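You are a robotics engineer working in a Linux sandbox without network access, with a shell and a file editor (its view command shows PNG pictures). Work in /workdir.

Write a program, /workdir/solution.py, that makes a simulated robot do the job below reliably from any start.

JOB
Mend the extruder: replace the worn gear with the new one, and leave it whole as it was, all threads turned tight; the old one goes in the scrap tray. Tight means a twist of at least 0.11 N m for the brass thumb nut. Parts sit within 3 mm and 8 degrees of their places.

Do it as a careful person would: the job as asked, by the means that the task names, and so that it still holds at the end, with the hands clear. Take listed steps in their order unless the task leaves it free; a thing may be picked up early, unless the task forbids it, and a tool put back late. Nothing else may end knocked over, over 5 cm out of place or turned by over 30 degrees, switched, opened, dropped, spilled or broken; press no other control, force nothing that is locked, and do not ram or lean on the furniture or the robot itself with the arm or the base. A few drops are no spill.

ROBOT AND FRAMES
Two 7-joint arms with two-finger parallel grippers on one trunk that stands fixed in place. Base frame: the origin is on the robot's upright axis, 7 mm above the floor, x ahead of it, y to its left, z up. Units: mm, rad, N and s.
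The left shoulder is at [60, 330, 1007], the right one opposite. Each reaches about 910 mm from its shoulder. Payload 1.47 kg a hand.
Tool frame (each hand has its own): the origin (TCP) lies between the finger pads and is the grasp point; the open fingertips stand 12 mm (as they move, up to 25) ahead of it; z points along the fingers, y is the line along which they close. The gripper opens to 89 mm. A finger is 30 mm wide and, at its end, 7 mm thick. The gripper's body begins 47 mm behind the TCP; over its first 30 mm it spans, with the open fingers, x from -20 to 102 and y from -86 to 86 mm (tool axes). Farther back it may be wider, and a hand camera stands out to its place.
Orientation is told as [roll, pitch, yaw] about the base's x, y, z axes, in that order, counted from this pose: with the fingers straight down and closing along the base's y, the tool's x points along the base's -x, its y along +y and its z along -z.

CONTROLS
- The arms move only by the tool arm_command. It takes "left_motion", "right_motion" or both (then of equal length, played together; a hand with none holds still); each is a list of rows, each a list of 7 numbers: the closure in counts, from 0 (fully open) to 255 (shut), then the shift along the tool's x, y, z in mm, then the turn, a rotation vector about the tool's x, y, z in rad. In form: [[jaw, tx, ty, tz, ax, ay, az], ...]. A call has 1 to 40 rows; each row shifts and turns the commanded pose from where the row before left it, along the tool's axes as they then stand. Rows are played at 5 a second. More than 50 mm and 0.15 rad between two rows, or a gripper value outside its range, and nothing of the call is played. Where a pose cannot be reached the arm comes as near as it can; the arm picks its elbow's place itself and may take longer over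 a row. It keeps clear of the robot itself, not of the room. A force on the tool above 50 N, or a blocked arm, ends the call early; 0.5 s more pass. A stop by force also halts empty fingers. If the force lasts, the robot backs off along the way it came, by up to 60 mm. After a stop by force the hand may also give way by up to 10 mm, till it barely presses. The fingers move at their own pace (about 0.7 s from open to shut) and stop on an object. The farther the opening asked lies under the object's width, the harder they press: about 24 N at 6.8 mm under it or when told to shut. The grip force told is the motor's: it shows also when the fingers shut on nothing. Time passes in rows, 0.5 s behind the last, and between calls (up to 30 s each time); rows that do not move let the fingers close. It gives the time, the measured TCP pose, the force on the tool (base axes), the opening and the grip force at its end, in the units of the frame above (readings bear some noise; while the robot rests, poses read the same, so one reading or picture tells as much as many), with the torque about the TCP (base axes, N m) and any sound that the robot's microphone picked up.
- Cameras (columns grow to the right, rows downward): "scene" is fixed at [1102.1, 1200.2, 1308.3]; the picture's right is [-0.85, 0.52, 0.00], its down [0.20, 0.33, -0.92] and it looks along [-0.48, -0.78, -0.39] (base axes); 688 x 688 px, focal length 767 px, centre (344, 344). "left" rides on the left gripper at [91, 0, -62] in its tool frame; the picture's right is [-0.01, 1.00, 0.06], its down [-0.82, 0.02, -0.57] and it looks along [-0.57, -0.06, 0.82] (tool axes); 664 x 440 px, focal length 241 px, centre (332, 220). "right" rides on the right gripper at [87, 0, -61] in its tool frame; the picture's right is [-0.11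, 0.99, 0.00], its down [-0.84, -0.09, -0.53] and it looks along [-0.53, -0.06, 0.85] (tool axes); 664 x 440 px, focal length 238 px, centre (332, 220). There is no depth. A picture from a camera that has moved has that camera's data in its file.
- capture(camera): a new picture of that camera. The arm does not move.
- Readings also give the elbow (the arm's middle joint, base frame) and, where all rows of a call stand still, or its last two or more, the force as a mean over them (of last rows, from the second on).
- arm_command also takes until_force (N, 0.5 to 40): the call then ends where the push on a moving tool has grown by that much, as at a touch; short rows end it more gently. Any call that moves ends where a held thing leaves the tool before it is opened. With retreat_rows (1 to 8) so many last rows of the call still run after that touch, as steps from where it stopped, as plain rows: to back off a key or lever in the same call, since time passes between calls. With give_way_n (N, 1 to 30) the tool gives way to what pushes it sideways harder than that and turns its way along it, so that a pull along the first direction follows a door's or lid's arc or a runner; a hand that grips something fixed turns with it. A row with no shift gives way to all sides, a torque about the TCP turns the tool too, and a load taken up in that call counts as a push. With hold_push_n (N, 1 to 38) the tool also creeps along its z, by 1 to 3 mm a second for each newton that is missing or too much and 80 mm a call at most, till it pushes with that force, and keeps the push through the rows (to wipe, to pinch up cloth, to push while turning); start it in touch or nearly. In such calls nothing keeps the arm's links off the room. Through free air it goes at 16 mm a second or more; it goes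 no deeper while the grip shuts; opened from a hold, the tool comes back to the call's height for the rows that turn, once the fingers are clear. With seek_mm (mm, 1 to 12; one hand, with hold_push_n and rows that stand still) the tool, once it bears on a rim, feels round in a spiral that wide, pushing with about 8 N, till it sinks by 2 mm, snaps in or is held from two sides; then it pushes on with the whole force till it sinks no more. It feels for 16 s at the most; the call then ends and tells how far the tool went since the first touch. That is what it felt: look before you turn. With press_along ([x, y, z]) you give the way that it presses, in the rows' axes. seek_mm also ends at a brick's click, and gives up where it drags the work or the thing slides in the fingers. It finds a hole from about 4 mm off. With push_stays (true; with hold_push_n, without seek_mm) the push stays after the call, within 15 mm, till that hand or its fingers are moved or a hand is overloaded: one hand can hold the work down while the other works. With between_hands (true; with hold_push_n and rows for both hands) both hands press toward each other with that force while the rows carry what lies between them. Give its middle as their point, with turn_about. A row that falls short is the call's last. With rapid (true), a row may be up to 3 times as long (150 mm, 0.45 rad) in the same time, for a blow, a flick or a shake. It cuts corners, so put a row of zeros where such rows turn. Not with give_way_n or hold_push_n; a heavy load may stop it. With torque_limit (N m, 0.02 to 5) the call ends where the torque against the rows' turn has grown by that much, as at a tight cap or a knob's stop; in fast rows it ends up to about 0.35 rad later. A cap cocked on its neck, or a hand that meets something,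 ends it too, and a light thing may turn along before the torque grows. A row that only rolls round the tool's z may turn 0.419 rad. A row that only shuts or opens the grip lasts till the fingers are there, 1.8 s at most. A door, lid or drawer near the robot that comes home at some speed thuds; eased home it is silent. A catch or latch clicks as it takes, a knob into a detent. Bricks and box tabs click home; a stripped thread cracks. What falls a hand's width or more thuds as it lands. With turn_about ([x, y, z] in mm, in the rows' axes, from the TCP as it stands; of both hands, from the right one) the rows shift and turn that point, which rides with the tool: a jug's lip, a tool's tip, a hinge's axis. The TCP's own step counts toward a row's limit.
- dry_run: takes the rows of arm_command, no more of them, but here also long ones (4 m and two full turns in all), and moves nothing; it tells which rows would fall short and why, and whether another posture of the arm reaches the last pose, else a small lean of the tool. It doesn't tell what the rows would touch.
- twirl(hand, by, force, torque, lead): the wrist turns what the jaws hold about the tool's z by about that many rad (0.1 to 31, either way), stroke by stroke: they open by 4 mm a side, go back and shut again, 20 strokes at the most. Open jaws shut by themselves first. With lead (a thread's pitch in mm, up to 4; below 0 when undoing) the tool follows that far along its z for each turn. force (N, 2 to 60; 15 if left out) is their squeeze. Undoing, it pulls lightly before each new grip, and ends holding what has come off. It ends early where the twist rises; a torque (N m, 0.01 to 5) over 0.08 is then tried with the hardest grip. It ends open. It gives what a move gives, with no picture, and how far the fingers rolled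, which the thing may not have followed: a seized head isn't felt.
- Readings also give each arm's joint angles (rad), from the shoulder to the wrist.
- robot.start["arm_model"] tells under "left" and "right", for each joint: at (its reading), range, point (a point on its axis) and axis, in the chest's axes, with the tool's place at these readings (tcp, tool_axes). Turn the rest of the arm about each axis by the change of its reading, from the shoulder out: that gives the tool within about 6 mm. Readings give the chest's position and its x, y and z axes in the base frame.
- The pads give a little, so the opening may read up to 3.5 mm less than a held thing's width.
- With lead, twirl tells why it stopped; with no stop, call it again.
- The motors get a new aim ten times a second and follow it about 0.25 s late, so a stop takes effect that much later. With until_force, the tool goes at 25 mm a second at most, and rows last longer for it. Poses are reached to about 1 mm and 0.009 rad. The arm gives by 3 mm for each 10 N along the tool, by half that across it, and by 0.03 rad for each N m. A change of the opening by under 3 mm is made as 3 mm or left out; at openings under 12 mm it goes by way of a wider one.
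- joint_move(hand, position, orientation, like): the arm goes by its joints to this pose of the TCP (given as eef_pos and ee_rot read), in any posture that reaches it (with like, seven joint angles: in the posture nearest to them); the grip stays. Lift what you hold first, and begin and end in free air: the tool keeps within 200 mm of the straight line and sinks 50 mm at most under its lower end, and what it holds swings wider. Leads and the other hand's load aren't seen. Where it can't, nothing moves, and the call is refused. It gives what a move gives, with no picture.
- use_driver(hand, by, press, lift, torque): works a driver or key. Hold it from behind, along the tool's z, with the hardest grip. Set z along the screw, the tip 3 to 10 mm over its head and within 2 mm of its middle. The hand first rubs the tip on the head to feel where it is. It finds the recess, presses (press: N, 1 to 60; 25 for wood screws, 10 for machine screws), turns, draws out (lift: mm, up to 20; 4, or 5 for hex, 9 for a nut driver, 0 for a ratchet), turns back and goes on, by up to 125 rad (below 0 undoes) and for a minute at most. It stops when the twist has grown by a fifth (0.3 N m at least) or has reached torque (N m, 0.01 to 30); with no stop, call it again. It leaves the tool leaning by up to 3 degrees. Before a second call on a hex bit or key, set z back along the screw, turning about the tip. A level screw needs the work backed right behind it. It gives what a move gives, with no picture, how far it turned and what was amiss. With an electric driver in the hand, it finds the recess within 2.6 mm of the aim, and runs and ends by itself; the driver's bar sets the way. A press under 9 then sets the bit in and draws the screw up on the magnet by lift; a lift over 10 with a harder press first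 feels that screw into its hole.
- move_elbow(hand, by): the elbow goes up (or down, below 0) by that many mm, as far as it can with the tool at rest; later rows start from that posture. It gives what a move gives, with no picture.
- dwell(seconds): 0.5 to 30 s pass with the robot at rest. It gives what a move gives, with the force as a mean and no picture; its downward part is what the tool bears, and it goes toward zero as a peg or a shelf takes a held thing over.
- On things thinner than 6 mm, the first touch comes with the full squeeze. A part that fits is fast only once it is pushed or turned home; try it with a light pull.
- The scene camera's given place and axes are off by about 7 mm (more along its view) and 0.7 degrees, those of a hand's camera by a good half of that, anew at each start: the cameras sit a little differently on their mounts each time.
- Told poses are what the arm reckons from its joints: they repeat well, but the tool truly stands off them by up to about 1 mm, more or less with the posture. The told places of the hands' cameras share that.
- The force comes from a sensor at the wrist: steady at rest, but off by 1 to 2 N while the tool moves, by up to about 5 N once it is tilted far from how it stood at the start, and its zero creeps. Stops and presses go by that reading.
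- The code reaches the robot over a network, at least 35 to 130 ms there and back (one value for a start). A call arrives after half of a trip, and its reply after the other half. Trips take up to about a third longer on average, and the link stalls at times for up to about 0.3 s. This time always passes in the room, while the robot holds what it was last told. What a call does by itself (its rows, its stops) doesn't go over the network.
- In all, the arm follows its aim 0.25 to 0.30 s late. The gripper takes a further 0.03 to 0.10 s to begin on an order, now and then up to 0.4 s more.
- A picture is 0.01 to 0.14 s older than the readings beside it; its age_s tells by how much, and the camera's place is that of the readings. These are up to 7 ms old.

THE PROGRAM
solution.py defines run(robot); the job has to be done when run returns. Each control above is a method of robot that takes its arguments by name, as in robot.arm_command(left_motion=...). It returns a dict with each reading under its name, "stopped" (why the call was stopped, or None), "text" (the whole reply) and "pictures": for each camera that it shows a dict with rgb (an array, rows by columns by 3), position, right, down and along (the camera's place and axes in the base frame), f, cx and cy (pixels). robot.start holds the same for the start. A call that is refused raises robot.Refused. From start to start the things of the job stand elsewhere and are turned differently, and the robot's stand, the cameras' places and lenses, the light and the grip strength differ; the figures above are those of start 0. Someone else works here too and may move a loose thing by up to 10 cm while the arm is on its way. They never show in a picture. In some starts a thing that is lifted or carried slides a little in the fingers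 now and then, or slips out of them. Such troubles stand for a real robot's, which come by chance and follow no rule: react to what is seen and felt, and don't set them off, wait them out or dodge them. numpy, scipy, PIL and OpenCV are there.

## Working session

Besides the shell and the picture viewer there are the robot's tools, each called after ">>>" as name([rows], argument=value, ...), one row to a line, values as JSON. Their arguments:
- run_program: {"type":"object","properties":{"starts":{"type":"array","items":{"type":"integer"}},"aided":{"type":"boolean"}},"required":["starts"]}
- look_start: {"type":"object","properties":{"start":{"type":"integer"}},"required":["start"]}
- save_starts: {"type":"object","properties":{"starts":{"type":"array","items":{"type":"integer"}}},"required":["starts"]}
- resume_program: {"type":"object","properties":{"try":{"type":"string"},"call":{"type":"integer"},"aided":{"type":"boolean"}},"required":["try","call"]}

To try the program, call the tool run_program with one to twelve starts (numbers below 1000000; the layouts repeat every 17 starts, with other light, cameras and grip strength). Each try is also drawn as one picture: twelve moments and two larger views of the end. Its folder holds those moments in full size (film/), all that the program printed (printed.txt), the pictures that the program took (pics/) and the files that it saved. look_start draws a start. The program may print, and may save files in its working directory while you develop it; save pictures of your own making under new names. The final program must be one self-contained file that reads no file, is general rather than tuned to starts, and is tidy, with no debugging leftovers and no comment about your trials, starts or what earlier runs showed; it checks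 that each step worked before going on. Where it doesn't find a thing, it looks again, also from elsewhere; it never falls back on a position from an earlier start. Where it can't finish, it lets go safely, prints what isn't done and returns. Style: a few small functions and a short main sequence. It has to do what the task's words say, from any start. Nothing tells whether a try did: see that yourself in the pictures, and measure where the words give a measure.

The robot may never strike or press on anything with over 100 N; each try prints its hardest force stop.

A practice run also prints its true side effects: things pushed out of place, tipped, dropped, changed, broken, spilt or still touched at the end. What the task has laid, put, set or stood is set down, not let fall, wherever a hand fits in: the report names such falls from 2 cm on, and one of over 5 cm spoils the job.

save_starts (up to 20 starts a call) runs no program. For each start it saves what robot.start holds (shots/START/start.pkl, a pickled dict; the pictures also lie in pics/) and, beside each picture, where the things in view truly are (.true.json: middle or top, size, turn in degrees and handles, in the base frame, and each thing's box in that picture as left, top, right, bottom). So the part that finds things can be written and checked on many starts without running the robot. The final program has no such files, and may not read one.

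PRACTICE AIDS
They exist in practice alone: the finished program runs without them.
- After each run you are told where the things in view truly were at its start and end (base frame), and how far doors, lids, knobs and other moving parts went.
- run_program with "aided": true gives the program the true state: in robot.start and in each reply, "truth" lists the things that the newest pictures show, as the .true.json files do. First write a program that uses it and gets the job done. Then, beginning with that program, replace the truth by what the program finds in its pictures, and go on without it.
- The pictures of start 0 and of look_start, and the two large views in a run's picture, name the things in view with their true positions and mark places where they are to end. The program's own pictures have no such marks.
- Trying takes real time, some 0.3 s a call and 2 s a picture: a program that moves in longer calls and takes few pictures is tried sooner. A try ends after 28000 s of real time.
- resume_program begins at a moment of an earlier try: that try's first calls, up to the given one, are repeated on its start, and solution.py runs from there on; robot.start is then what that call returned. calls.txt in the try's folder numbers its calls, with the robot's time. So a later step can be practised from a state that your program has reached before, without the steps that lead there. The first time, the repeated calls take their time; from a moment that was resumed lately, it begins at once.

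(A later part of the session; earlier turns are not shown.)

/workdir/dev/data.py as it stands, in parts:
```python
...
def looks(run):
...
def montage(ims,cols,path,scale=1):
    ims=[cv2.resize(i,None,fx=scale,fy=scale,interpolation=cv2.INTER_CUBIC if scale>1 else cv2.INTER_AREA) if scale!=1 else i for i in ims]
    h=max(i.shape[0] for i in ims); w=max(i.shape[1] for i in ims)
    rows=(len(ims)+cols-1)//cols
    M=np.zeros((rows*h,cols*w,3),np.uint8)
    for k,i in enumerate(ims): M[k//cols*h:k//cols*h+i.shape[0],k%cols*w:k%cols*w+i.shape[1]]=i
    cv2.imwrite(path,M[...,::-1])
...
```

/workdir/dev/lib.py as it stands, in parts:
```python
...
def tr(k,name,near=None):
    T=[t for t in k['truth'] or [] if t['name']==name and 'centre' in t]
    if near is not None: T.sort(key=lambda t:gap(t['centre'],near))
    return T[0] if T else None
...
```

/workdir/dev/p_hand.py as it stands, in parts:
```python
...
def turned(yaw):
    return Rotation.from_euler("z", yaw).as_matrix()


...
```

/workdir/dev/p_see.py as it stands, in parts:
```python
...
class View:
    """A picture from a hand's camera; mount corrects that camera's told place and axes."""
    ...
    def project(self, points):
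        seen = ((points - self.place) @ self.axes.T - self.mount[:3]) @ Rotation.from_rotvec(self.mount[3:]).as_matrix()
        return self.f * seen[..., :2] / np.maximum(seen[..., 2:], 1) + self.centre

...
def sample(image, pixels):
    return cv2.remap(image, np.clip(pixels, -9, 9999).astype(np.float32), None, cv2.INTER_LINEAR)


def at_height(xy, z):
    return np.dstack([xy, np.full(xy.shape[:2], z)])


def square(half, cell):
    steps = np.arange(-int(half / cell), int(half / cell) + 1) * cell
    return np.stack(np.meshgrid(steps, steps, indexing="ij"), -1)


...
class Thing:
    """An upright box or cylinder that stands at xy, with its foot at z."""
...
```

```bash
cd /workdir; ls; ls tries 2>/dev/null | tail -30; cat dev/lib.py; cat dev/calls.py; cat dev/show.py; cat dev/ed.py; cat dev/slips.py
```

```text
dev
out
pics
runs
shots
solution.py
start0
import sys,time; sys.path.insert(0,'/workdir/dev')
from data import *
exec(''.join(open(f'/workdir/dev/p_{n}.py').read() for n in ('hand','see','job')))
np.set_printoptions(precision=3,suppress=True,linewidth=200)
def draw(view,things,sc=2,crop=None):
    im=cv2.resize(view.rgb.astype(np.uint8),None,fx=sc,fy=sc,interpolation=cv2.INTER_CUBIC)
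    for t in things:
        for p in view.project(t.to_base(t.rim()[0])): cv2.circle(im,tuple(((p+.5)*sc-.5).round().astype(int).tolist()),sc//4,(255,0,0),-1)
        for p in edges(view,t,2)[2]: cv2.circle(im,tuple(((p+.5)*sc-.5).round().astype(int).tolist()),sc//4,(0,255,0),-1)
    if crop:
        c=(view.project(np.array([*things[0].xy,things[0].z+crop[1]]))*sc).astype(int); h=crop[0]*sc
        im=cv2.getRectSubPix(im,(2*h,2*h),(float(c[0])+.5,float(c[1])+.5))
    return im
def tr(k,name,near=None):
    T=[t for t in k['truth'] or [] if t['name']==name and 'centre' in t]
    if near is not None: T.sort(key=lambda t:gap(t['centre'],near))
    return T[0] if T else None
def dataset(pat='*',names=None):
    for p in sorted(glob.glob(f'/tmp/set_{pat}.pkl')):
        for f in pickle.load(open(p,'rb')):
            if names and f['thing']['name'] not in names: continue
            f['thing']['colour']=f['thing']['colour'].replace('dark','rusty') if f['thing']['name']!='extruder' else 'grey or orange'; yield f
def viewof(f):
    return View(dict(f['pic'],rgb=cv2.imdecode(np.frombuffer(f['pic']['rgb'],np.uint8),1)),f['mount'])
def truething(f):
    t=Thing(**f['thing'])
    if f['truth']:
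        t.xy=np.array(f['truth']['centre'][:2],float); t.yaw+=wrap(np.radians(f['truth']['yaw'])-t.yaw,PI/2)
    return t
def crop(v,t,h=40,out=200,mask=True):
    c=v.project(np.array([*t.xy,(t.z+t.top)/2])); c=(float(c[0]),float(c[1]))
    a=cv2.resize(cv2.getRectSubPix(v.rgb.astype(np.uint8),(2*h,2*h),c),(out,out),interpolation=cv2.INTER_CUBIC)
    if not mask: return a
    m=cv2.resize(cv2.getRectSubPix((v.mask(t.colour)*255).astype(np.uint8),(2*h,2*h),c),(out,out),interpolation=cv2.INTER_NEAREST)
    return np.vstack([a,np.dstack([m]*3)])
import sys; sys.path.insert(0,'/workdir/dev')
import pickle, numpy as np
run,a,b=sys.argv[1],int(sys.argv[2]),int(sys.argv[3]); names=sys.argv[4:]
L=pickle.load(open(f'/workdir/runs/{run}/log.pkl','rb')); n=0
for name,k,r in L:
    if name in('print','start'): continue
    n+=1
    if not a<=n<=b: continue
    side='right' if 'right_motion' in k or k.get('hand')=='right' else 'left'
    kk={x:(f'{len(v)}x{np.round(v[0],2).tolist()}' if x.endswith('motion') else v) for x,v in k.items()}
    print(n,name,kk,r.get('clock'),r.get(side+'_eef_pos'),'w',r.get(side+'_width'),'g',r.get(side+'_grip_force'),'F',r.get(side+'_ft_force'),(r.get('stopped') or '')[:70])
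    for t in r.get('truth',[]):
        if any(w in t['name'] for w in names) and 'centre' in t and name=='capture': print('       ',t['name'],t['centre'],t['yaw'],t['tilt'],t['foot_top_z'])
import sys; sys.path.insert(0,'/workdir/dev')
from data import *
ims=[]; cache={}
for a in sys.argv[1:]:
    run,ns=a.split(':')
    if run not in cache: cache[run]=looks(run)[1]
    for n in ns.split(','):
        l=min(cache[run],key=lambda l:abs(l['n']-int(n)))
        ims.append(label(l['pic']['rgb'],f"{run} {l['n']} {l['tag'][-50:]}"))
montage(ims,3 if len(ims)>4 else 2,'/workdir/out/a.png',0.85 if len(ims)>4 else 1)
class Ed:
    def __init__(s,n): s.p=f'/workdir/dev/p_{n}.py'; s.s=open(s.p).read()
    def sub(s,a,b,n=1):
        assert s.s.count(a)==n,(s.s.count(a),a); s.s=s.s.replace(a,b)
    def between(s,a,b,new):
        assert s.s.count(a)==1,(s.s.count(a),a)
        i=s.s.index(a); j=s.s.index(b,i+1) if b else len(s.s); s.s=s.s[:i]+new+s.s[j:]
    def __enter__(s): return s
    def __exit__(s,t,*a):
        if not t: open(s.p,'w').write(s.s)
import sys,pickle,glob,numpy as np
TN={'thumb nut':'brass thumb nut','fan':'cooling fan','cooler':'finned cooler','cover':'gear cover'}
tot=0
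for d in sorted(glob.glob('/workdir/runs/%s*'%(sys.argv[1] if len(sys.argv)>1 else '0'))):
    try:
        tot+=1
        if 'slipped' not in open(d+'/printed.txt').read(): continue
        L=pickle.load(open(d+'/log.pkl','rb'))
    except Exception as e: continue
    n=0; last=None
    for i,(name,k,r) in enumerate(L):
        if name=='print':
            if 'slipped' in r and 'Trace' not in r:
                part=r.split('the ')[1].split(' slipped')[0]; side='right' if 'right_motion' in last[1] else 'left'
                p=np.array(last[2][side+'_eef_pos']); T=[]
                for nm,kk,rr in L[i:]:
                    if nm=='capture':
                        T=[t for t in rr.get('truth',[]) if t['name']==TN.get(part,part) and 'centre' in t]; B=[t for t in rr.get('truth',[]) if t['name']=='extruder']; break
                t=min(T,key=lambda t:np.linalg.norm(t['centre'][:2]-p[:2])) if T else None
                print(d[14:],n,part,'hand',p,*(['->',t['centre'],'moved',round(np.linalg.norm(t['centre'][:2]-p[:2])),'tilt',t['tilt'],'from extruder',round(np.linalg.norm(np.subtract(t['centre'],B[0]['centre'])[:2])) if B else ''] if t else []))
            continue
        n+=name!='start'
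        if name!='capture': last=(name,k,r)
print(tot)
```

```bash
cd /workdir; ls runs | tail -14; df -h /workdir | tail -1; nproc; d=$(ls -d runs/028*310*); cat $d/printed.txt | head -60; grep -n "slipped" $d/trace.txt | head -3
```

```text
027_start225
027_start263
028_start263
028_start300
028_start301
028_start302
028_start303
028_start304
028_start305
028_start306
028_start307
028_start308
028_start309
028_start310
/dev/vda        252G  6.0G   76G   8% /
2
[190] Trying again: the new gear slipped out of the fingers.
[266] Trying again: the fan is no longer there.
[284] Trying again: the fan had to be moved clear.
[298] Trying again: the fan slipped out of the fingers.
[310] Trying again: the fingers did not get down to the fan.
[324] Trying again: the fan slipped out of the fingers.
[338] Trying again: the fan slipped out of the fingers.
[353] Trying again: the fan slipped out of the fingers.
[367] Trying again: the fan slipped out of the fingers.
[381] Trying again: the fan slipped out of the fingers.
[395] Trying again: the fan slipped out of the fingers.
[410] Trying again: the fan slipped out of the fingers.
[426] Trying again: the fan slipped out of the fingers.
[444] Trying again: the fan had to be moved clear.
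[460] Trying again: the extruder has been moved.
126:[190] Trying again: the new gear slipped out of the fingers.
212:[298] Trying again: the fan slipped out of the fingers.
243:[324] Trying again: the fan slipped out of the fingers.
```

```bash
cd /workdir; python3 dev/slips.py 02 2>&1 | tail -50; python3 dev/slips.py 01 | tail -30
```

```text
022_start100 273 thumb nut hand [ 687.3  181.4 1017.3] -> [663.0, 223.0, 963.0] moved 48 tilt 0 from extruder 25
022_start110 54 thumb nut hand [ 676.5   94.2 1012.1] -> [684.0, 23.0, 862.0] moved 72 tilt 0 from extruder 159
024_start111 207 thumb nut hand [580.8 184.5 994.4]
024_start111 242 fan hand [527.8 339.9 900. ]
025_start107 61 thumb nut hand [ 544.3  271.  1014.2]
025_start107 159 cover hand [ 600.3  307.5 1015.2]
025_start225 87 cooler hand [ 626.5  123.  1017.3] -> [624.0, 147.0, 879.0] moved 24 tilt 180 from extruder 48
025_start242 300 thumb nut hand [ 632.3  154.6 1017.7]
025_start242 353 thumb nut hand [ 615.5   76.  1018.7] -> [623.0, 75.0, 870.0] moved 8 tilt 180 from extruder 120
025_start263 270 thumb nut hand [672.2  99.6 996.4] -> [621.0, 62.0, 862.0] moved 64 tilt 0 from extruder 104
025_start263 285 thumb nut hand [ 621.2   65.8 1012.1] -> [569.0, -24.0, 868.0] moved 104 tilt 90 from extruder 195
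025_start33 153 new gear hand [ 566.9 -195.1 1012.4] -> [539.0, -178.0, 868.0] moved 33 tilt 180 from extruder 415
026_start225 42 thumb nut hand [ 635.3  210.4 1016. ] -> [635.0, 212.0, 967.0] moved 2 tilt 0 from extruder 25
027_start104 298 cooler hand [ 654.7   73.7 1021.1] -> [654.0, 72.0, 870.0] moved 2 tilt 0 from extruder 122
027_start104 485 cover hand [ 648.8  108.7 1019.1] -> [627.0, 88.0, 872.0] moved 30 tilt 0 from extruder 117
027_start225 59 thumb nut hand [647.8  67.8 905.1] -> [649.0, 69.0, 870.0] moved 2 tilt 0 from extruder 129
028_start304 105 cover hand [601.1 388.5 965.5] -> [606.0, 387.0, 870.0] moved 5 tilt 0 from extruder 145
028_start304 236 cooler hand [ 583.4  267.4 1015.4] -> [581.0, 265.0, 867.0] moved 3 tilt 0 from extruder 114
028_start309 192 new gear hand [ 561.4  -51.4 1027.2] -> [560.0, -52.0, 881.0] moved 2 tilt 0 from extruder 176
028_start310 190 new gear hand [ 554.1    3.4 1017.4] -> [517.0, -2.0, 872.0] moved 37 tilt 180 from extruder 219
028_start310 298 fan hand [ 613.9  193.6 1017.5] -> [600.0, 207.0, 953.0] moved 19 tilt 0 from extruder 20
028_start310 324 fan hand [ 599.6  206.7 1015.6] -> [602.0, 208.0, 953.0] moved 3 tilt 0 from extruder 13
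028_start310 338 fan hand [ 602.7  206.7 1016.2] -> [600.0, 218.0, 953.0] moved 12 tilt 0 from extruder 19
028_start310 353 fan hand [ 597.7  226.1 1016.1] -> [595.0, 215.0, 953.0] moved 11 tilt 0 from extruder 15
028_start310 367 fan hand [ 594.3  219.4 1016.3] -> [593.0, 219.0, 953.0] moved 1 tilt 0 from extruder 16
028_start310 381 fan hand [ 592.9  219.1 1016.3] -> [593.0, 218.0, 953.0] moved 1 tilt 0 from extruder 13
028_start310 395 fan hand [ 592.8  217.6 1016.9] -> [590.0, 220.0, 953.0] moved 4 tilt 0 from extruder 17
028_start310 410 fan hand [ 588.3  228.9 1015.3] -> [587.0, 218.0, 953.0] moved 11 tilt 0 from extruder 14
028_start310 426 fan hand [ 585.8  226.4 1016. ] -> [504.0, 213.0, 874.0] moved 83 tilt 171 from extruder 92
44
015_start13 90 cooler hand [643.5 310.2 978.3] -> [645.0, 310.0, 937.0] moved 2 tilt 0 from extruder 1
015_start9 45 thumb nut hand [ 603.   234.4 1013.2] -> [603.0, 235.0, 964.0] moved 1 tilt 0 from extruder 27
016_start12 76 fan hand [665.1 203.3 905.1] -> [663.0, 206.0, 875.0] moved 3 tilt 0 from extruder 143
016_start15 218 cooler hand [ 674.2  243.7 1016.6] -> [650.0, 169.0, 867.0] moved 79 tilt 0 from extruder 112
017_start102 182 new gear hand [ 529.3  180.4 1013.8]
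017_start106 74 fan hand [ 617.1  194.4 1015.8]
017_start107 60 thumb nut hand [ 598.    98.1 1014.4]
54
```

```bash
cd /workdir; sed -n 205,275p runs/028_start310/trace.txt; python3 dev/calls.py 028_start310 290 340 fan extruder | cut -c1-260
```

```text
[288] > pick:left:fan
[288] > close_in:left:fan
[288] < best_grip:left:fan 1.67 0
[288] > straight_over:left
[293]    find fan True [544.2 101.2] w 47.1 m 1.00 err [0.2 0.2] dz -0.2 yaw -0.2 tilt 0
[293]    find fan True [544.2 101.2] w 47.1 m 1.00 err [0.2 0.2] dz -0.2 yaw -0.2 tilt 0
[298]   STOP stopped in row 4 (left hand): the held thing left the tool; the commanded pose is now the measured one
[298] Trying again: the fan slipped out of the fingers.
[299] > put_on:fan
[300] < best_grip:left:fan 1.57 -9
[300] > locate:left:fan
[303]    find fan True [649.9 160.4] w 47.1 m 0.42 err [ 49.9 -46.6] dz -76.6 yaw -4.0 tilt 0
[303]    find fan True [649.9 160.4] w 47.1 m 0.42 err [ 49.9 -46.6] dz -76.6 yaw -4.0 tilt 0
[303]    find fan True [600.5 206.2] w 47.1 m 0.84 err [ 0.5 -0.8] dz -0.3 yaw -0.3 tilt 0
[303]    find fan True [605.9 189.8] w 47.1 m 0.54 err [  5.9 -17.2] dz 16.7 yaw -0.5 tilt 0
[303] > pick:left:fan
[303] > close_in:left:fan
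[303] < best_grip:left:fan 1.63 0
[303] > straight_over:left
[308]    find fan False [600.5 206.2] w 47.1 m 0.00 err [ 0.5 -0.8] dz -76.6 yaw -0.3 tilt 0
[308]    find fan True [600.6 206. ] w 47.1 m 0.76 err [ 0.6 -1. ] dz -0.3 yaw -0.3 tilt 0
[308]    find fan True [605.  190.9] w 47.1 m 0.48 err [  5.  -16.1] dz 16.7 yaw -0.5 tilt 0
[310]    met 8.9 short of aim
[310] Trying again: the fingers did not get down to the fan.
[310] > put_on:fan
[312] < best_grip:left:fan 3.21 0
[312] > locate:left:fan
[315]    find fan True [652.9 169.4] w 47.1 m 0.51 err [ 53.9 -37.6] dz -76.6 yaw -3.5 tilt 0
[315]    find fan True [652.8 169.4] w 47.1 m 0.52 err [ 53.8 -37.6] dz -76.6 yaw -3.5 tilt 0
[315]    find fan True [599.5 206.5] w 47.1 m 0.77 err [ 0.5 -0.5] dz -0.3 yaw 0.3 tilt 0
[315]    find fan False [600.6 206. ] w 47.1 m 0.04 err [ 1.6 -1. ] dz 16.7 yaw -0.3 tilt 0
[315] > pick:left:fan
[315] > close_in:left:fan
[315] < best_grip:left:fan 3.22 0
[315] > straight_over:left
[320]    find fan False [599.5 206.5] w 47.1 m 0.00 err [ 0.5 -0.5] dz -76.6 yaw 0.3 tilt 0
[320]    find fan True [599.4 206.5] w 47.1 m 0.73 err [ 0.4 -0.5] dz -0.3 yaw 0.2 tilt 0
[320]    find fan True [615.  204.5] w 47.1 m 0.55 err [16.  -2.5] dz 16.7 yaw 0.3 tilt 0
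[324] Trying again: the fan slipped out of the fingers.
[325] > put_on:fan
[326] < best_grip:left:fan -4.64 0
[326] > locate:left:fan
[329]    find fan True [574.4 171.7] w 47.1 m 0.50 err [-27.6 -36.3] dz -76.6 yaw -5.1 tilt 0
[329]    find fan True [574.4 171.7] w 47.1 m 0.50 err [-27.6 -36.3] dz -76.6 yaw -5.1 tilt 0
[329]    find fan True [602.8 207.5] w 47.1 m 0.73 err [ 0.8 -0.5] dz -0.3 yaw -0.1 tilt 0
[329]    find fan True [606.7 192.4] w 47.1 m 0.55 err [  4.7 -15.6] dz 16.7 yaw -0.5 tilt 0
[329] > pick:left:fan
[329] > close_in:left:fan
[329] < best_grip:left:fan -4.7 0
[329] > straight_over:left
[334]    find fan False [602.8 207.5] w 47.1 m 0.02 err [ 0.8 -0.5] dz -76.6 yaw -0.1 tilt 0
[334]    find fan True [602.9 206.9] w 47.1 m 0.65 err [ 0.9 -1.1] dz -0.3 yaw -0.2 tilt 0
[334]    find fan True [606.5 191.6] w 47.1 m 0.51 err [  4.5 -16.4] dz 16.7 yaw -0.5 tilt 0
[338] Trying again: the fan slipped out of the fingers.
[339] > put_on:fan
[340] < best_grip:left:fan 1.58 0
[340] > locate:left:fan
[343]    find fan False [602.7 206.7] w 47.1 m 0.02 err [  2.7 -11.3] dz -76.6 yaw -15.5 tilt 0
[343]    find fan False [602.7 206.7] w 47.1 m 0.10 err [  2.7 -11.3] dz -0.3 yaw -15.5 tilt 0
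[343]    find fan True [604.8 201.8] w 47.1 m 0.49 err [  4.8 -16.2] dz 16.7 yaw -0.4 tilt 0
[343] > pick:left:fan
[343] > close_in:left:fan
[343] < best_grip:left:fan 1.84 9
[343] > straight_over:left
[348]    find fan False [604.8 201.8] w 47.1 m 0.03 err [  4.8 -16.2] dz -76.6 yaw -0.4 tilt 0
[348]    find fan True [599.9 217.5] w 47.1 m 0.94 err [-0.1 -0.5] dz -0.3 yaw 0.1 tilt 0
[348]    find fan True [608.  201.9] w 47.1 m 0.60 err [  8.  -16.1] dz 16.7 yaw -0.5 tilt 0
[352] > move_clear:left:fan
[352] > set_aside:left
[352] < free_spot:fan [544.  92.] -4.62
[352] > set_down:left
290 arm_command {'left_motion': '1x[69.0, 0.0, 0.0, 0.0, 0.0, 0.0, 0.0]'} 673.9 [544.1, 100.9, 1017.3] w 64.8 g 0.1 F [-0.1, 0.3, -0.3] 
291 arm_command {'left_motion': '20x[69.0, -0.01, 0.01, 4.36, -0.0, -0.0, -0.0]', 'until_force': 6} 678.5 [544.1, 100.9, 929.5] w 64.8 g 0.0 F [-0.3, 0.4, -0.2] 
292 dwell {'seconds': 0.5} 679.5 [544.1, 100.8, 929.8] w 64.8 g 0.0 F [-0.2, 0.6, -0.4] 
293 capture {'camera': 'left'} None None w None g None F None 
        extruder [615.0, 194.0, 915.0] -180.0 0 [864.0, 965.0]
        cooling fan [544.0, 101.0, 869.0] -174.0 0 [864.0, 875.0]
294 arm_command {'left_motion': '1x[69.0, -0.34, -0.16, 6.0, 0.0, 0.0, -0.0]'} 680.5 [544.3, 101.0, 923.1] w 64.8 g 0.1 F [0.2, 0.2, -0.4] 
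295 arm_command {'left_motion': '8x[69.0, -0.0, -0.01, 4.15, 0.0, -0.0, 0.0]', 'until_force': 3} 682.6 [544.5, 101.0, 890.1] w 64.8 g 0.0 F [0.3, 0.6, -0.2] 
296 arm_command {'left_motion': '1x[255.0, 0.0, 0.0, 0.0, 0.0, 0.0, 0.0]'} 684.1 [544.5, 101.3, 890.1] w 46.8 g 27.6 F [0.0, 0.6, -0.3] 
297 arm_command {'left_motion': '4x[255.0, 0.1, 0.13, -31.85, 0.0, -0.0, 0.0]'} 685.6 [543.1, 101.0, 1017.9] w 46.8 g 28.2 F [-0.1, 0.2, -0.2] 
298 arm_command {'left_motion': '4x[255.0, -21.17, -19.82, 0.11, -0.0, 0.0, 0.03]'} 687.2 [613.9, 193.6, 1017.5] w 13.2 g 3.4 F [0.1, 0.2, -0.6] stopped in row 4 (left hand): the held thing left the tool; the comman
299 arm_command {'left_motion': '1x[187.0, 0.0, 0.0, 0.0, 0.0, 0.0, 0.0]'} 688.4 [613.9, 193.7, 1017.6] w 24.0 g 0.1 F [0.0, 0.2, -0.4] 
300 arm_command {'left_motion': '1x[55.0, 0.0, 0.0, 0.0, 0.0, 0.0, 0.0]'} 689.6 [613.9, 193.6, 1017.6] w 69.9 g 0.0 F [0.0, 0.1, -0.2] 
301 arm_command {'left_motion': '1x[55.0, 0.02, -0.0, 0.07, 0.0, -0.0, 0.0]'} 690.3 [613.9, 193.6, 1017.6] w 69.9 g 0.0 F [-0.1, 0.3, -0.4] 
302 dwell {'seconds': 0.5} 691.4 [613.9, 193.6, 1017.6] w 69.9 g 0.0 F [0.1, 0.3, -0.6] 
303 capture {'camera': 'left'} None None w None g None F None 
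        extruder [615.0, 194.0, 915.0] -180.0 0 [864.0, 965.0]
        cooling fan [600.0, 207.0, 953.0] -176.0 0 [948.0, 958.0]
304 arm_command {'left_motion': '1x[55.0, -12.65, 13.4, 0.09, 0.0, 0.0, -0.06]'} 692.7 [600.4, 207.2, 1016.4] w 69.9 g 0.1 F [0.1, 0.2, -0.2] 
305 arm_command {'left_motion': '1x[69.0, 0.0, 0.0, 0.0, 0.0, 0.0, 0.0]'} 693.6 [600.1, 206.3, 1017.0] w 64.8 g 0.0 F [0.1, 0.3, -0.3] 
306 arm_command {'left_motion': '1x[69.0, 0.0, -0.0, 2.88, 0.0, 0.0, -0.0]', 'until_force': 6} 694.4 [600.5, 206.3, 1014.7] w 64.8 g 0.1 F [-0.1, 0.6, -0.2] 
307 dwell {'seconds': 0.5} 695.4 [600.6, 206.3, 1014.7] w 64.8 g 0.2 F [0.3, 0.4, -0.2] 
308 capture {'camera': 'left'} None None w None g None F None 
        extruder [615.0, 194.0, 915.0] -180.0 0 [864.0, 965.0]
        cooling fan [600.0, 207.0, 953.0] -176.0 0 [948.0, 958.0]
        extruder leaflet [648.0, 578.0, 996.0] -93.0 0 [864.0, 1128.0]
309 arm_command {'left_motion': '1x[69.0, 0.33, -0.07, 6.0, 0.0, 0.0, -0.0]'} 696.7 [600.7, 206.2, 1008.4] w 64.8 g 0.1 F [-0.1, 0.5, -0.2] 
310 arm_command {'left_motion': '8x[69.0, 0.0, -0.0, 4.3, 0.0, 0.0, -0.0]', 'until_force': 3} 698.9 [601.7, 206.2, 983.0] w 65.1 g 1.0 F [2.5, 0.6, -1.0] stopped in row 8 (left hand): the force on the tool changed by as much
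311 arm_command {'left_motion': '1x[69.0, 0.0, -0.17, -34.5, -0.01, -0.0, -0.0]'} 699.9 [600.7, 206.0, 1018.1] w 64.8 g 0.0 F [0.5, 0.5, -0.7] 
312 arm_command {'left_motion': '1x[55.0, 0.0, 0.0, 0.0, 0.0, 0.0, 0.0]'} 700.9 [600.7, 206.2, 1017.6] w 69.9 g 0.1 F [0.2, 0.2, -0.4] 
313 arm_command {'left_motion': '13x[55.0, 0.01, 0.03, 0.02, -0.0, -0.0, -0.12]'} 704.1 [600.8, 205.8, 1017.5] w 69.9 g 0.0 F [0.0, 0.4, -0.4] 
314 dwell {'seconds': 0.5} 705.1 [600.9, 206.3, 1017.5] w 69.9 g 0.1 F [-0.1, 0.3, -0.4] 
315 capture {'camera': 'left'} None None w None g None F None 
        extruder [615.0, 194.0, 915.0] -179.0 0 [864.0, 965.0]
        cooling fan [599.0, 207.0, 953.0] -176.0 0 [948.0, 958.0]
        extruder leaflet [648.0, 578.0, 996.0] -93.0 0 [864.0, 1128.0]
316 arm_command {'left_motion': '1x[55.0, -1.23, -0.5, -0.0, 0.0, 0.0, -0.01]'} 706.6 [599.3, 206.5, 1017.5] w 69.9 g 0.1 F [0.1, 0.3, -0.4] 
317 arm_command {'left_motion': '1x[69.0, 0.0, 0.0, 0.0, 0.0, 0.0, 0.0]'} 707.6 [599.4, 206.5, 1017.5] w 64.8 g 0.1 F [0.2, 0.1, -0.4] 
318 arm_command {'left_motion': '1x[69.0, 0.0, -0.01, 3.41, 0.0, 0.0, -0.0]', 'until_force': 6} 708.3 [599.2, 206.6, 1014.4] w 64.8 g 0.0 F [-0.1, 0.3, -0.4] 
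319 dwell {'seconds': 0.5} 709.4 [599.2, 206.7, 1014.5] w 64.8 g 0.1 F [0.2, 0.3, -0.3] 
320 capture {'camera': 'left'} None None w None g None F None 
        extruder [615.0, 194.0, 915.0] -179.0 0 [864.0, 965.0]
        cooling fan [599.0, 207.0, 953.0] -176.0 0 [948.0, 958.0]
        extruder leaflet [648.0, 578.0, 996.0] -93.0 0 [864.0, 1128.0]
321 arm_command {'left_motion': '1x[69.0, 0.18, 0.13, 6.0, 0.0, -0.0, 0.0]'} 710.5 [599.7, 206.3, 1008.9] w 64.8 g 0.1 F [0.1, 0.4, -0.2] 
322 arm_command {'left_motion': '8x[69.0, 0.01, 0.01, 4.32, -0.0, 0.0, 0.0]', 'until_force': 3} 712.6 [600.0, 206.9, 974.2] w 64.8 g 0.1 F [-0.3, 0.3, -0.2] 
323 arm_command {'left_motion': '1x[255.0, 0.0, 0.0, 0.0, 0.0, 0.0, 0.0]'} 718.2 [599.2, 201.0, 976.0] w 50.4 g 28.0 F [-1.4, -5.6, 1.9] 
324 arm_command {'left_motion': '2x[255.0, 0.06, 0.06, -20.75, 0.0, -0.0, 0.0]'} 719.6 [599.6, 206.7, 1015.6] w 0.0 g 23.0 F [0.0, 0.1, -0.5] 
325 arm_command {'left_motion': '1x[224.0, 0.0, 0.0, 0.0, 0.0, 0.0, 0.0]'} 720.6 [599.5, 206.7, 1015.5] w 10.8 g 0.0 F [0.1, -0.1, -0.3] 
326 arm_command {'left_motion': '1x[55.0, 0.0, 0.0, 0.0, 0.0, 0.0, 0.0]'} 721.8 [599.5, 206.7, 1015.5] w 69.9 g 0.0 F [-0.1, -0.2, -0.4] 
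327 arm_command {'left_motion': '13x[55.0, 0.01, -0.05, -0.13, -0.0, 0.0, 0.12]'} 725.0 [599.8, 206.9, 1016.9] w 69.9 g 0.0 F [0.0, 0.0, -0.3] 
328 dwell {'seconds': 0.5} 726.1 [599.9, 206.7, 1017.0] w 69.9 g 0.0 F [0.1, 0.3, -0.5] 
329 capture {'camera': 'left'} None None w None g None F None 
        extruder [611.0, 199.0, 915.0] 176.0 0 [864.0, 965.0]
        cooling fan [602.0, 208.0, 953.0] -179.0 0 [948.0, 958.0]
        extruder leaflet [648.0, 578.0, 996.0] -93.0 0 [864.0, 1128.0]
330 arm_command {'left_motion': '1x[55.0, -0.48, -3.06, -0.4, -0.0, 0.0, 0.06]'} 727.4 [603.1, 207.8, 1017.0] w 69.9 g 0.1 F [-0.1, 0.2, -0.4] 
331 arm_command {'left_motion': '1x[69.0, 0.0, 0.0, 0.0, 0.0, 0.0, 0.0]'} 728.3 [603.1, 207.7, 1017.1] w 64.8 g 0.0 F [-0.1, 0.3, -0.5] 
332 arm_command {'left_motion': '1x[69.0, 0.0, 0.01, 3.08, -0.0, 0.0, 0.0]', 'until_force': 6} 729.1 [603.0, 207.7, 1014.2] w 64.8 g 0.0 F [0.1, 0.2, -0.3] 
333 dwell {'seconds': 0.5} 730.1 [603.2, 207.6, 1014.5] w 64.8 g 0.0 F [0.3, 0.4, -0.2] 
334 capture {'camera': 'left'} None None w None g None F None 
        extruder [611.0, 199.0, 915.0] 176.0 0 [864.0, 965.0]
        cooling fan [602.0, 208.0, 953.0] -179.0 0 [948.0, 958.0]
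        extruder leaflet [648.0, 578.0, 996.0] -93.0 0 [864.0, 1128.0]
335 arm_command {'left_motion': '1x[69.0, 0.73, 0.26, 6.0, -0.0, 0.0, 0.0]'} 731.2 [602.6, 206.9, 1008.6] w 64.8 g 0.0 F [0.0, 0.1, -0.5] 
336 arm_command {'left_motion': '8x[69.0, 0.0, 0.01, 4.3, -0.0, 0.0, 0.0]', 'until_force': 3} 733.4 [602.7, 207.1, 974.0] w 64.8 g 0.0 F [0.0, 0.2, -0.3] 
337 arm_command {'left_motion': '1x[255.0, 0.0, 0.0, 0.0, 0.0, 0.0, 0.0]'} 739.0 [604.9, 208.4, 975.5] w 50.4 g 27.8 F [5.0, 1.7, -0.6] 
338 arm_command {'left_motion': '2x[255.0, -0.04, 0.0, -21.0, 0.0, 0.0, -0.0]'} 740.4 [602.7, 206.7, 1016.2] w 0.0 g 22.8 F [0.1, 0.3, -0.4] 
339 arm_command {'left_motion': '1x[224.0, 0.0, 0.0, 0.0, 0.0, 0.0, 0.0]'} 741.4 [602.7, 206.7, 1016.1] w 10.8 g 0.1 F [0.0, 0.5, -0.5] 
340 arm_command {'left_motion': '1x[55.0, 0.0, 0.0, 0.0, 0.0, 0.0, 0.0]'} 742.5 [602.7, 206.7, 1016.1] w 69.9 g 0.1 F [0.2, 0.3, -0.6] 
```

```bash
cd /workdir; python3 dev/show.py 028_start310:302,307,320,432,440,455
```

```text
(no output)
```

View /workdir/out/a.png

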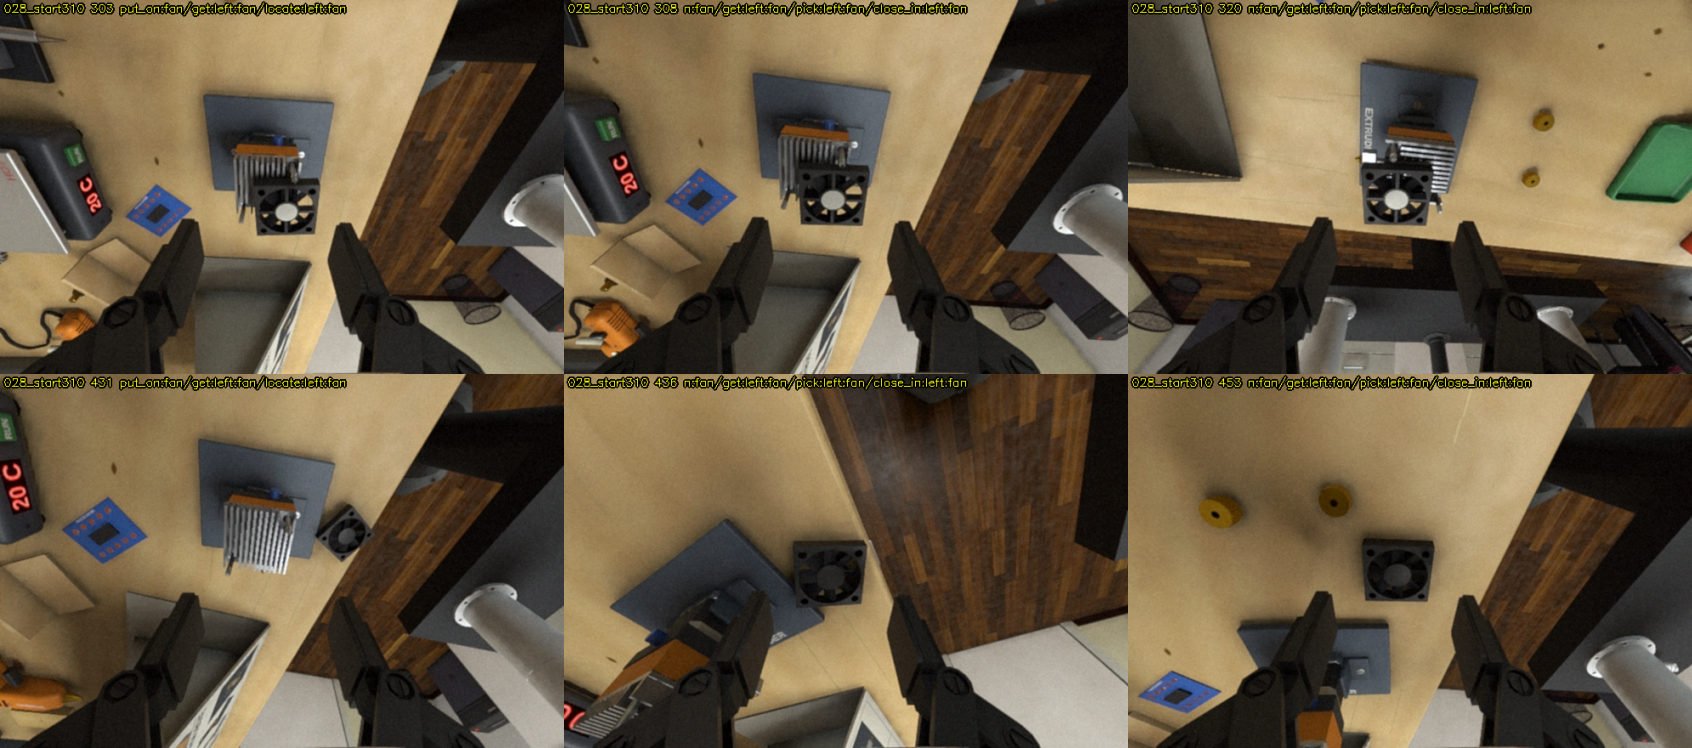

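```bash
cd /workdir; cat dev/moved.py; python3 dev/moved.py 02 | tail -30; cat dev/data.py; cat dev/p_exp3.py
```

```text
# things that moved while not in the fingers
import sys,pickle,glob,numpy as np
for d in sorted(glob.glob(f'/workdir/runs/{sys.argv[1]}*')):
    L=pickle.load(open(d+'/log.pkl','rb')); n=0; last={}; tag=''; pos={}
    for name,k,r in L:
        if name=='print':
            if r.startswith('>'): tag=r
            continue
        n+=name!='start'
        for s in('left','right'):
            if s+'_eef_pos' in r: pos[s]=np.array(r[s+'_eef_pos'])
        for t in r.get('truth',[]):
            if 'centre' not in t or 'nut' in t['name']: continue
            c=np.array(t['centre']); key=t['name']
            near=min(np.linalg.norm(p-c) for p in pos.values())
            if key in last and np.linalg.norm(c-last[key][0])>(1.9 if 'leaflet' in key or 'tray' in key else 4.5) and (min(near,last[key][2])>45 or 'tray' in key):
                print(d[14:],key,last[key][1],'->',n,last[key][0],c,t['yaw'],'hand',min(pos.values(),key=lambda p:np.linalg.norm(p-c)),tag)
            last[key]=(c,n,near)
026_start211 cooling fan 110 -> 111 [580.  87. 891.] [600.  78. 875.] -178.0 hand [ 611.3  157.5 1017.9] > straight_over:left
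026_start211 cooling fan 153 -> 154 [409. 114. 516.] [447. 143.  10.] 45.0 hand [ 591.   142.3 1017.7] > straight_over:left
026_start211 extruder 175 -> 176 [629. 173. 915.] [622. 168. 915.] -74.0 hand [642.6 159.3 974.6] > straight_over:left
026_start211 gear cover 175 -> 176 [629. 174. 929.] [622. 168. 929.] -75.0 hand [642.6 159.3 974.6] > straight_over:left
026_start211 spares tray 254 -> 353 [596. -67. 879.] [595. -69. 879.] -117.0 hand [647.9  52.4 890.5] > straight_over:left
027_start104 cooling fan 124 -> 125 [525. 283. 871.] [742. 314.   9.] -12.0 hand [ 615.9  194.5 1021.9] > straight_over:left
027_start104 finned cooler 305 -> 306 [654.  72. 870.] [709.  67. 870.] -109.0 hand [653.   71.  928.8] > straight_over:left
027_start110 cooling fan 142 -> 143 [506. 116. 861.] [495. 144. 861.] -143.0 hand [505.4 116.5 919.8] > straight_over:left
028_start300 cooling fan 236 -> 237 [608. 241. 872.] [577. 170. 872.] -23.0 hand [608.4 241.8 931.9] > straight_over:left
028_start306 extruder 268 -> 269 [626. 397. 908.] [632. 396. 907.] -94.0 hand [649.2 374.7 983.4] > start_thread
028_start306 new gear 268 -> 269 [627. 398. 922.] [633. 396. 921.] -109.0 hand [649.2 374.7 983.4] > start_thread
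028_start306 gear cover 268 -> 269 [627. 398. 923.] [633. 396. 922.] -95.0 hand [649.2 374.7 983.4] > start_thread
028_start306 finned cooler 268 -> 269 [627. 397. 937.] [632. 395. 936.] -94.0 hand [649.2 374.7 983.4] > start_thread
028_start306 extruder 294 -> 295 [632. 394. 907.] [628. 398. 907.] -91.0 hand [610.9 417.4 982.4] > straight_over:left
028_start306 new gear 294 -> 295 [632. 394. 921.] [628. 398. 921.] -105.0 hand [610.9 417.4 982.4] > straight_over:left
028_start306 gear cover 294 -> 295 [633. 395. 922.] [629. 398. 922.] -91.0 hand [610.9 417.4 982.4] > straight_over:left
028_start306 finned cooler 294 -> 295 [632. 394. 936.] [628. 397. 936.] -91.0 hand [610.9 417.4 982.4] > straight_over:left
028_start307 new gear 143 -> 144 [ 583. -117.  880.] [ 613. -111.  880.] 138.0 hand [ 582.4 -116.5  941.8] > straight_over:right
028_start309 new gear 302 -> 303 [617. 115. 935.] [612. 116. 938.] -55.0 hand [597.7 139.7 998.4] > straight_over:left
028_start309 gear cover 302 -> 303 [616. 114. 936.] [611. 115. 939.] -105.0 hand [597.7 139.7 998.4] > straight_over:left
028_start309 finned cooler 302 -> 303 [617. 115. 950.] [611. 117. 953.] -105.0 hand [597.7 139.7 998.4] > straight_over:left
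028_start309 extruder 304 -> 305 [610. 114. 923.] [607. 120. 922.] -105.0 hand [593.  142.  995.8] > start_thread
028_start309 new gear 304 -> 305 [609. 114. 937.] [607. 120. 935.] -54.0 hand [593.  142.  995.8] > start_thread
028_start309 gear cover 304 -> 305 [608. 114. 938.] [606. 119. 936.] -105.0 hand [593.  142.  995.8] > start_thread
028_start309 finned cooler 304 -> 305 [609. 115. 952.] [607. 120. 950.] -105.0 hand [593.  142.  995.8] > start_thread
028_start310 cooling fan 263 -> 264 [544.  91. 869.] [507. 129. 869.] -177.0 hand [544.  91. 930.] > straight_over:left
028_start310 extruder 323 -> 324 [614. 195. 915.] [611. 199. 915.] 176.0 hand [ 599.6  206.7 1015.6] > straight_over:left
028_start310 new gear 323 -> 324 [614. 195. 928.] [611. 199. 928.] -23.0 hand [ 599.6  206.7 1015.6] > straight_over:left
028_start310 gear cover 323 -> 324 [614. 194. 929.] [611. 199. 929.] 176.0 hand [ 599.6  206.7 1015.6] > straight_over:left
028_start310 gear cover 352 -> 353 [609. 205. 929.] [604. 203. 929.] -179.0 hand [ 597.7  226.1 1016.1] > straight_over:left
import pickle, numpy as np, cv2, glob
def load(run):
    L=pickle.load(open(f'/workdir/runs/{run}/log.pkl','rb'))
    for name,k,r in L:
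        if isinstance(r,dict):
            for p in r.get('pictures',{}).values():
                if isinstance(p['rgb'],bytes): p['rgb']=cv2.imdecode(np.frombuffer(p['rgb'],np.uint8),1)
    return L
def looks(run):
    L=load(run); out=[]; last=L[0][2]; n=0
    for i,(name,k,r) in enumerate(L):
        if name not in('print','start'): n+=1
        if name=='capture':
            tag=L[i+1][2][5:] if i+1<len(L) and L[i+1][0]=='print' else ''
            s=k['camera']
            out.append(dict(n=n,tag=tag,side=s,pic=r['pictures'][s],truth=r.get('truth'),last=last))
        elif name!='print': last=r
    return L[0][2],out
def montage(ims,cols,path,scale=1):
    ims=[cv2.resize(i,None,fx=scale,fy=scale,interpolation=cv2.INTER_CUBIC if scale>1 else cv2.INTER_AREA) if scale!=1 else i for i in ims]
    h=max(i.shape[0] for i in ims); w=max(i.shape[1] for i in ims)
    rows=(len(ims)+cols-1)//cols
    M=np.zeros((rows*h,cols*w,3),np.uint8)
    for k,i in enumerate(ims): M[k//cols*h:k//cols*h+i.shape[0],k%cols*w:k%cols*w+i.shape[1]]=i
    cv2.imwrite(path,M[...,::-1])
def label(im,t):
    im=np.ascontiguousarray(im).copy(); cv2.putText(im,t,(4,14),0,0.45,(0,0,0),3); cv2.putText(im,t,(4,14),0,0.45,(255,255,0),1); return im


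def run(robot):
    job = Job(robot); bench = job.bench; hand = job.left
    rng = np.random.default_rng(int(abs(robot.start['left_eef_pos'][0]) * 10 + robot.start['pictures']['left']['f'] * 100))
    for s in (job.find_extruder, job.measure_extruder, job.feel_height, job.find_trays, job.draw_nearer): job.attempt(s)
    def truth(tag, part):
        r2 = robot.capture(camera='scene')
        print(tag, [(t['name'], t['centre'], t['yaw'], t['tilt']) for t in r2['truth'] if 'centre' in t and t['name'] in (_TN.get(part.name, part.name), 'extruder')], 'believed', np.round(part.xy), round(np.degrees(wrap(part.yaw - bench.base.yaw))))
    def few(step, part):
        for _ in range(5):
            try: return step(part)
            except Again as t:
                print('again', t)
                if not job.working.holding and job.working.jaw == 255: job.working.open(job.working.read('width') + 10)
        raise Failed('too often')
    def drop(part):
        job.get(hand, part)
        xy, yaw = bench.free_spot(part, [hand]); job.rise(hand)
        d = rng.uniform(66, 100); to = bench.base.xy + (xy - bench.base.xy) / gap(xy, bench.base.xy) * d
        hand.go(hand.within_reach(to, bench.high)); hand.open(part.opening); robot.dwell(seconds=1); truth('dropped at %d' % d, part)
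    for nut in bench.nuts: job.attempt(job.lay_aside, nut)
    for plate in bench.plates:
        try:
            for _ in range(3):
                few(drop, plate); few(job.lay_aside, plate); truth('RECOVERED', plate)
        except Failed as t:
            print('LOST', plate.name, t)
            if plate.fitted or hand.holding: break
    job.stand_clear()
```

```bash
cd /workdir; cat > dev/t20.py <<'E'
from lib import *
ims=[]
for run in ['028_start300','028_start304','028_start307','025_start225']:
    s,L=looks(run)
    for nm,tn in (('fan','cooling fan'),('cooler','finned cooler'),('cover','gear cover')):
        for key in ('take_off:'+nm,'locate:left:'+nm,'close_in:left:'+nm):
            ls=[l for l in L if key in l['tag']]
            if not ls: ims.append(np.zeros((160,160,3),np.uint8)); continue
            l=ls[-1]; t=tr(l,tn)
            if not t: ims.append(np.zeros((160,160,3),np.uint8)); continue
            v=View(l['pic'],np.zeros(6))
            th=Thing('a','grey',np.ones(3),False,np.array(t['centre'][:2]),0,np.radians(t['yaw']))
            g=square(40,0.5)[:160,:160]@turned(th.yaw)[:2,:2].T+th.xy
            ims.append(np.clip(sample(l['pic']['rgb'],v.project(at_height(g,t['foot_top_z'][1])))*1.3,0,255).astype(np.uint8))
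montage(ims,9,'/workdir/out/a.png',1.2)
E
cd dev; python3 t20.py
```

```text
(no output)
```

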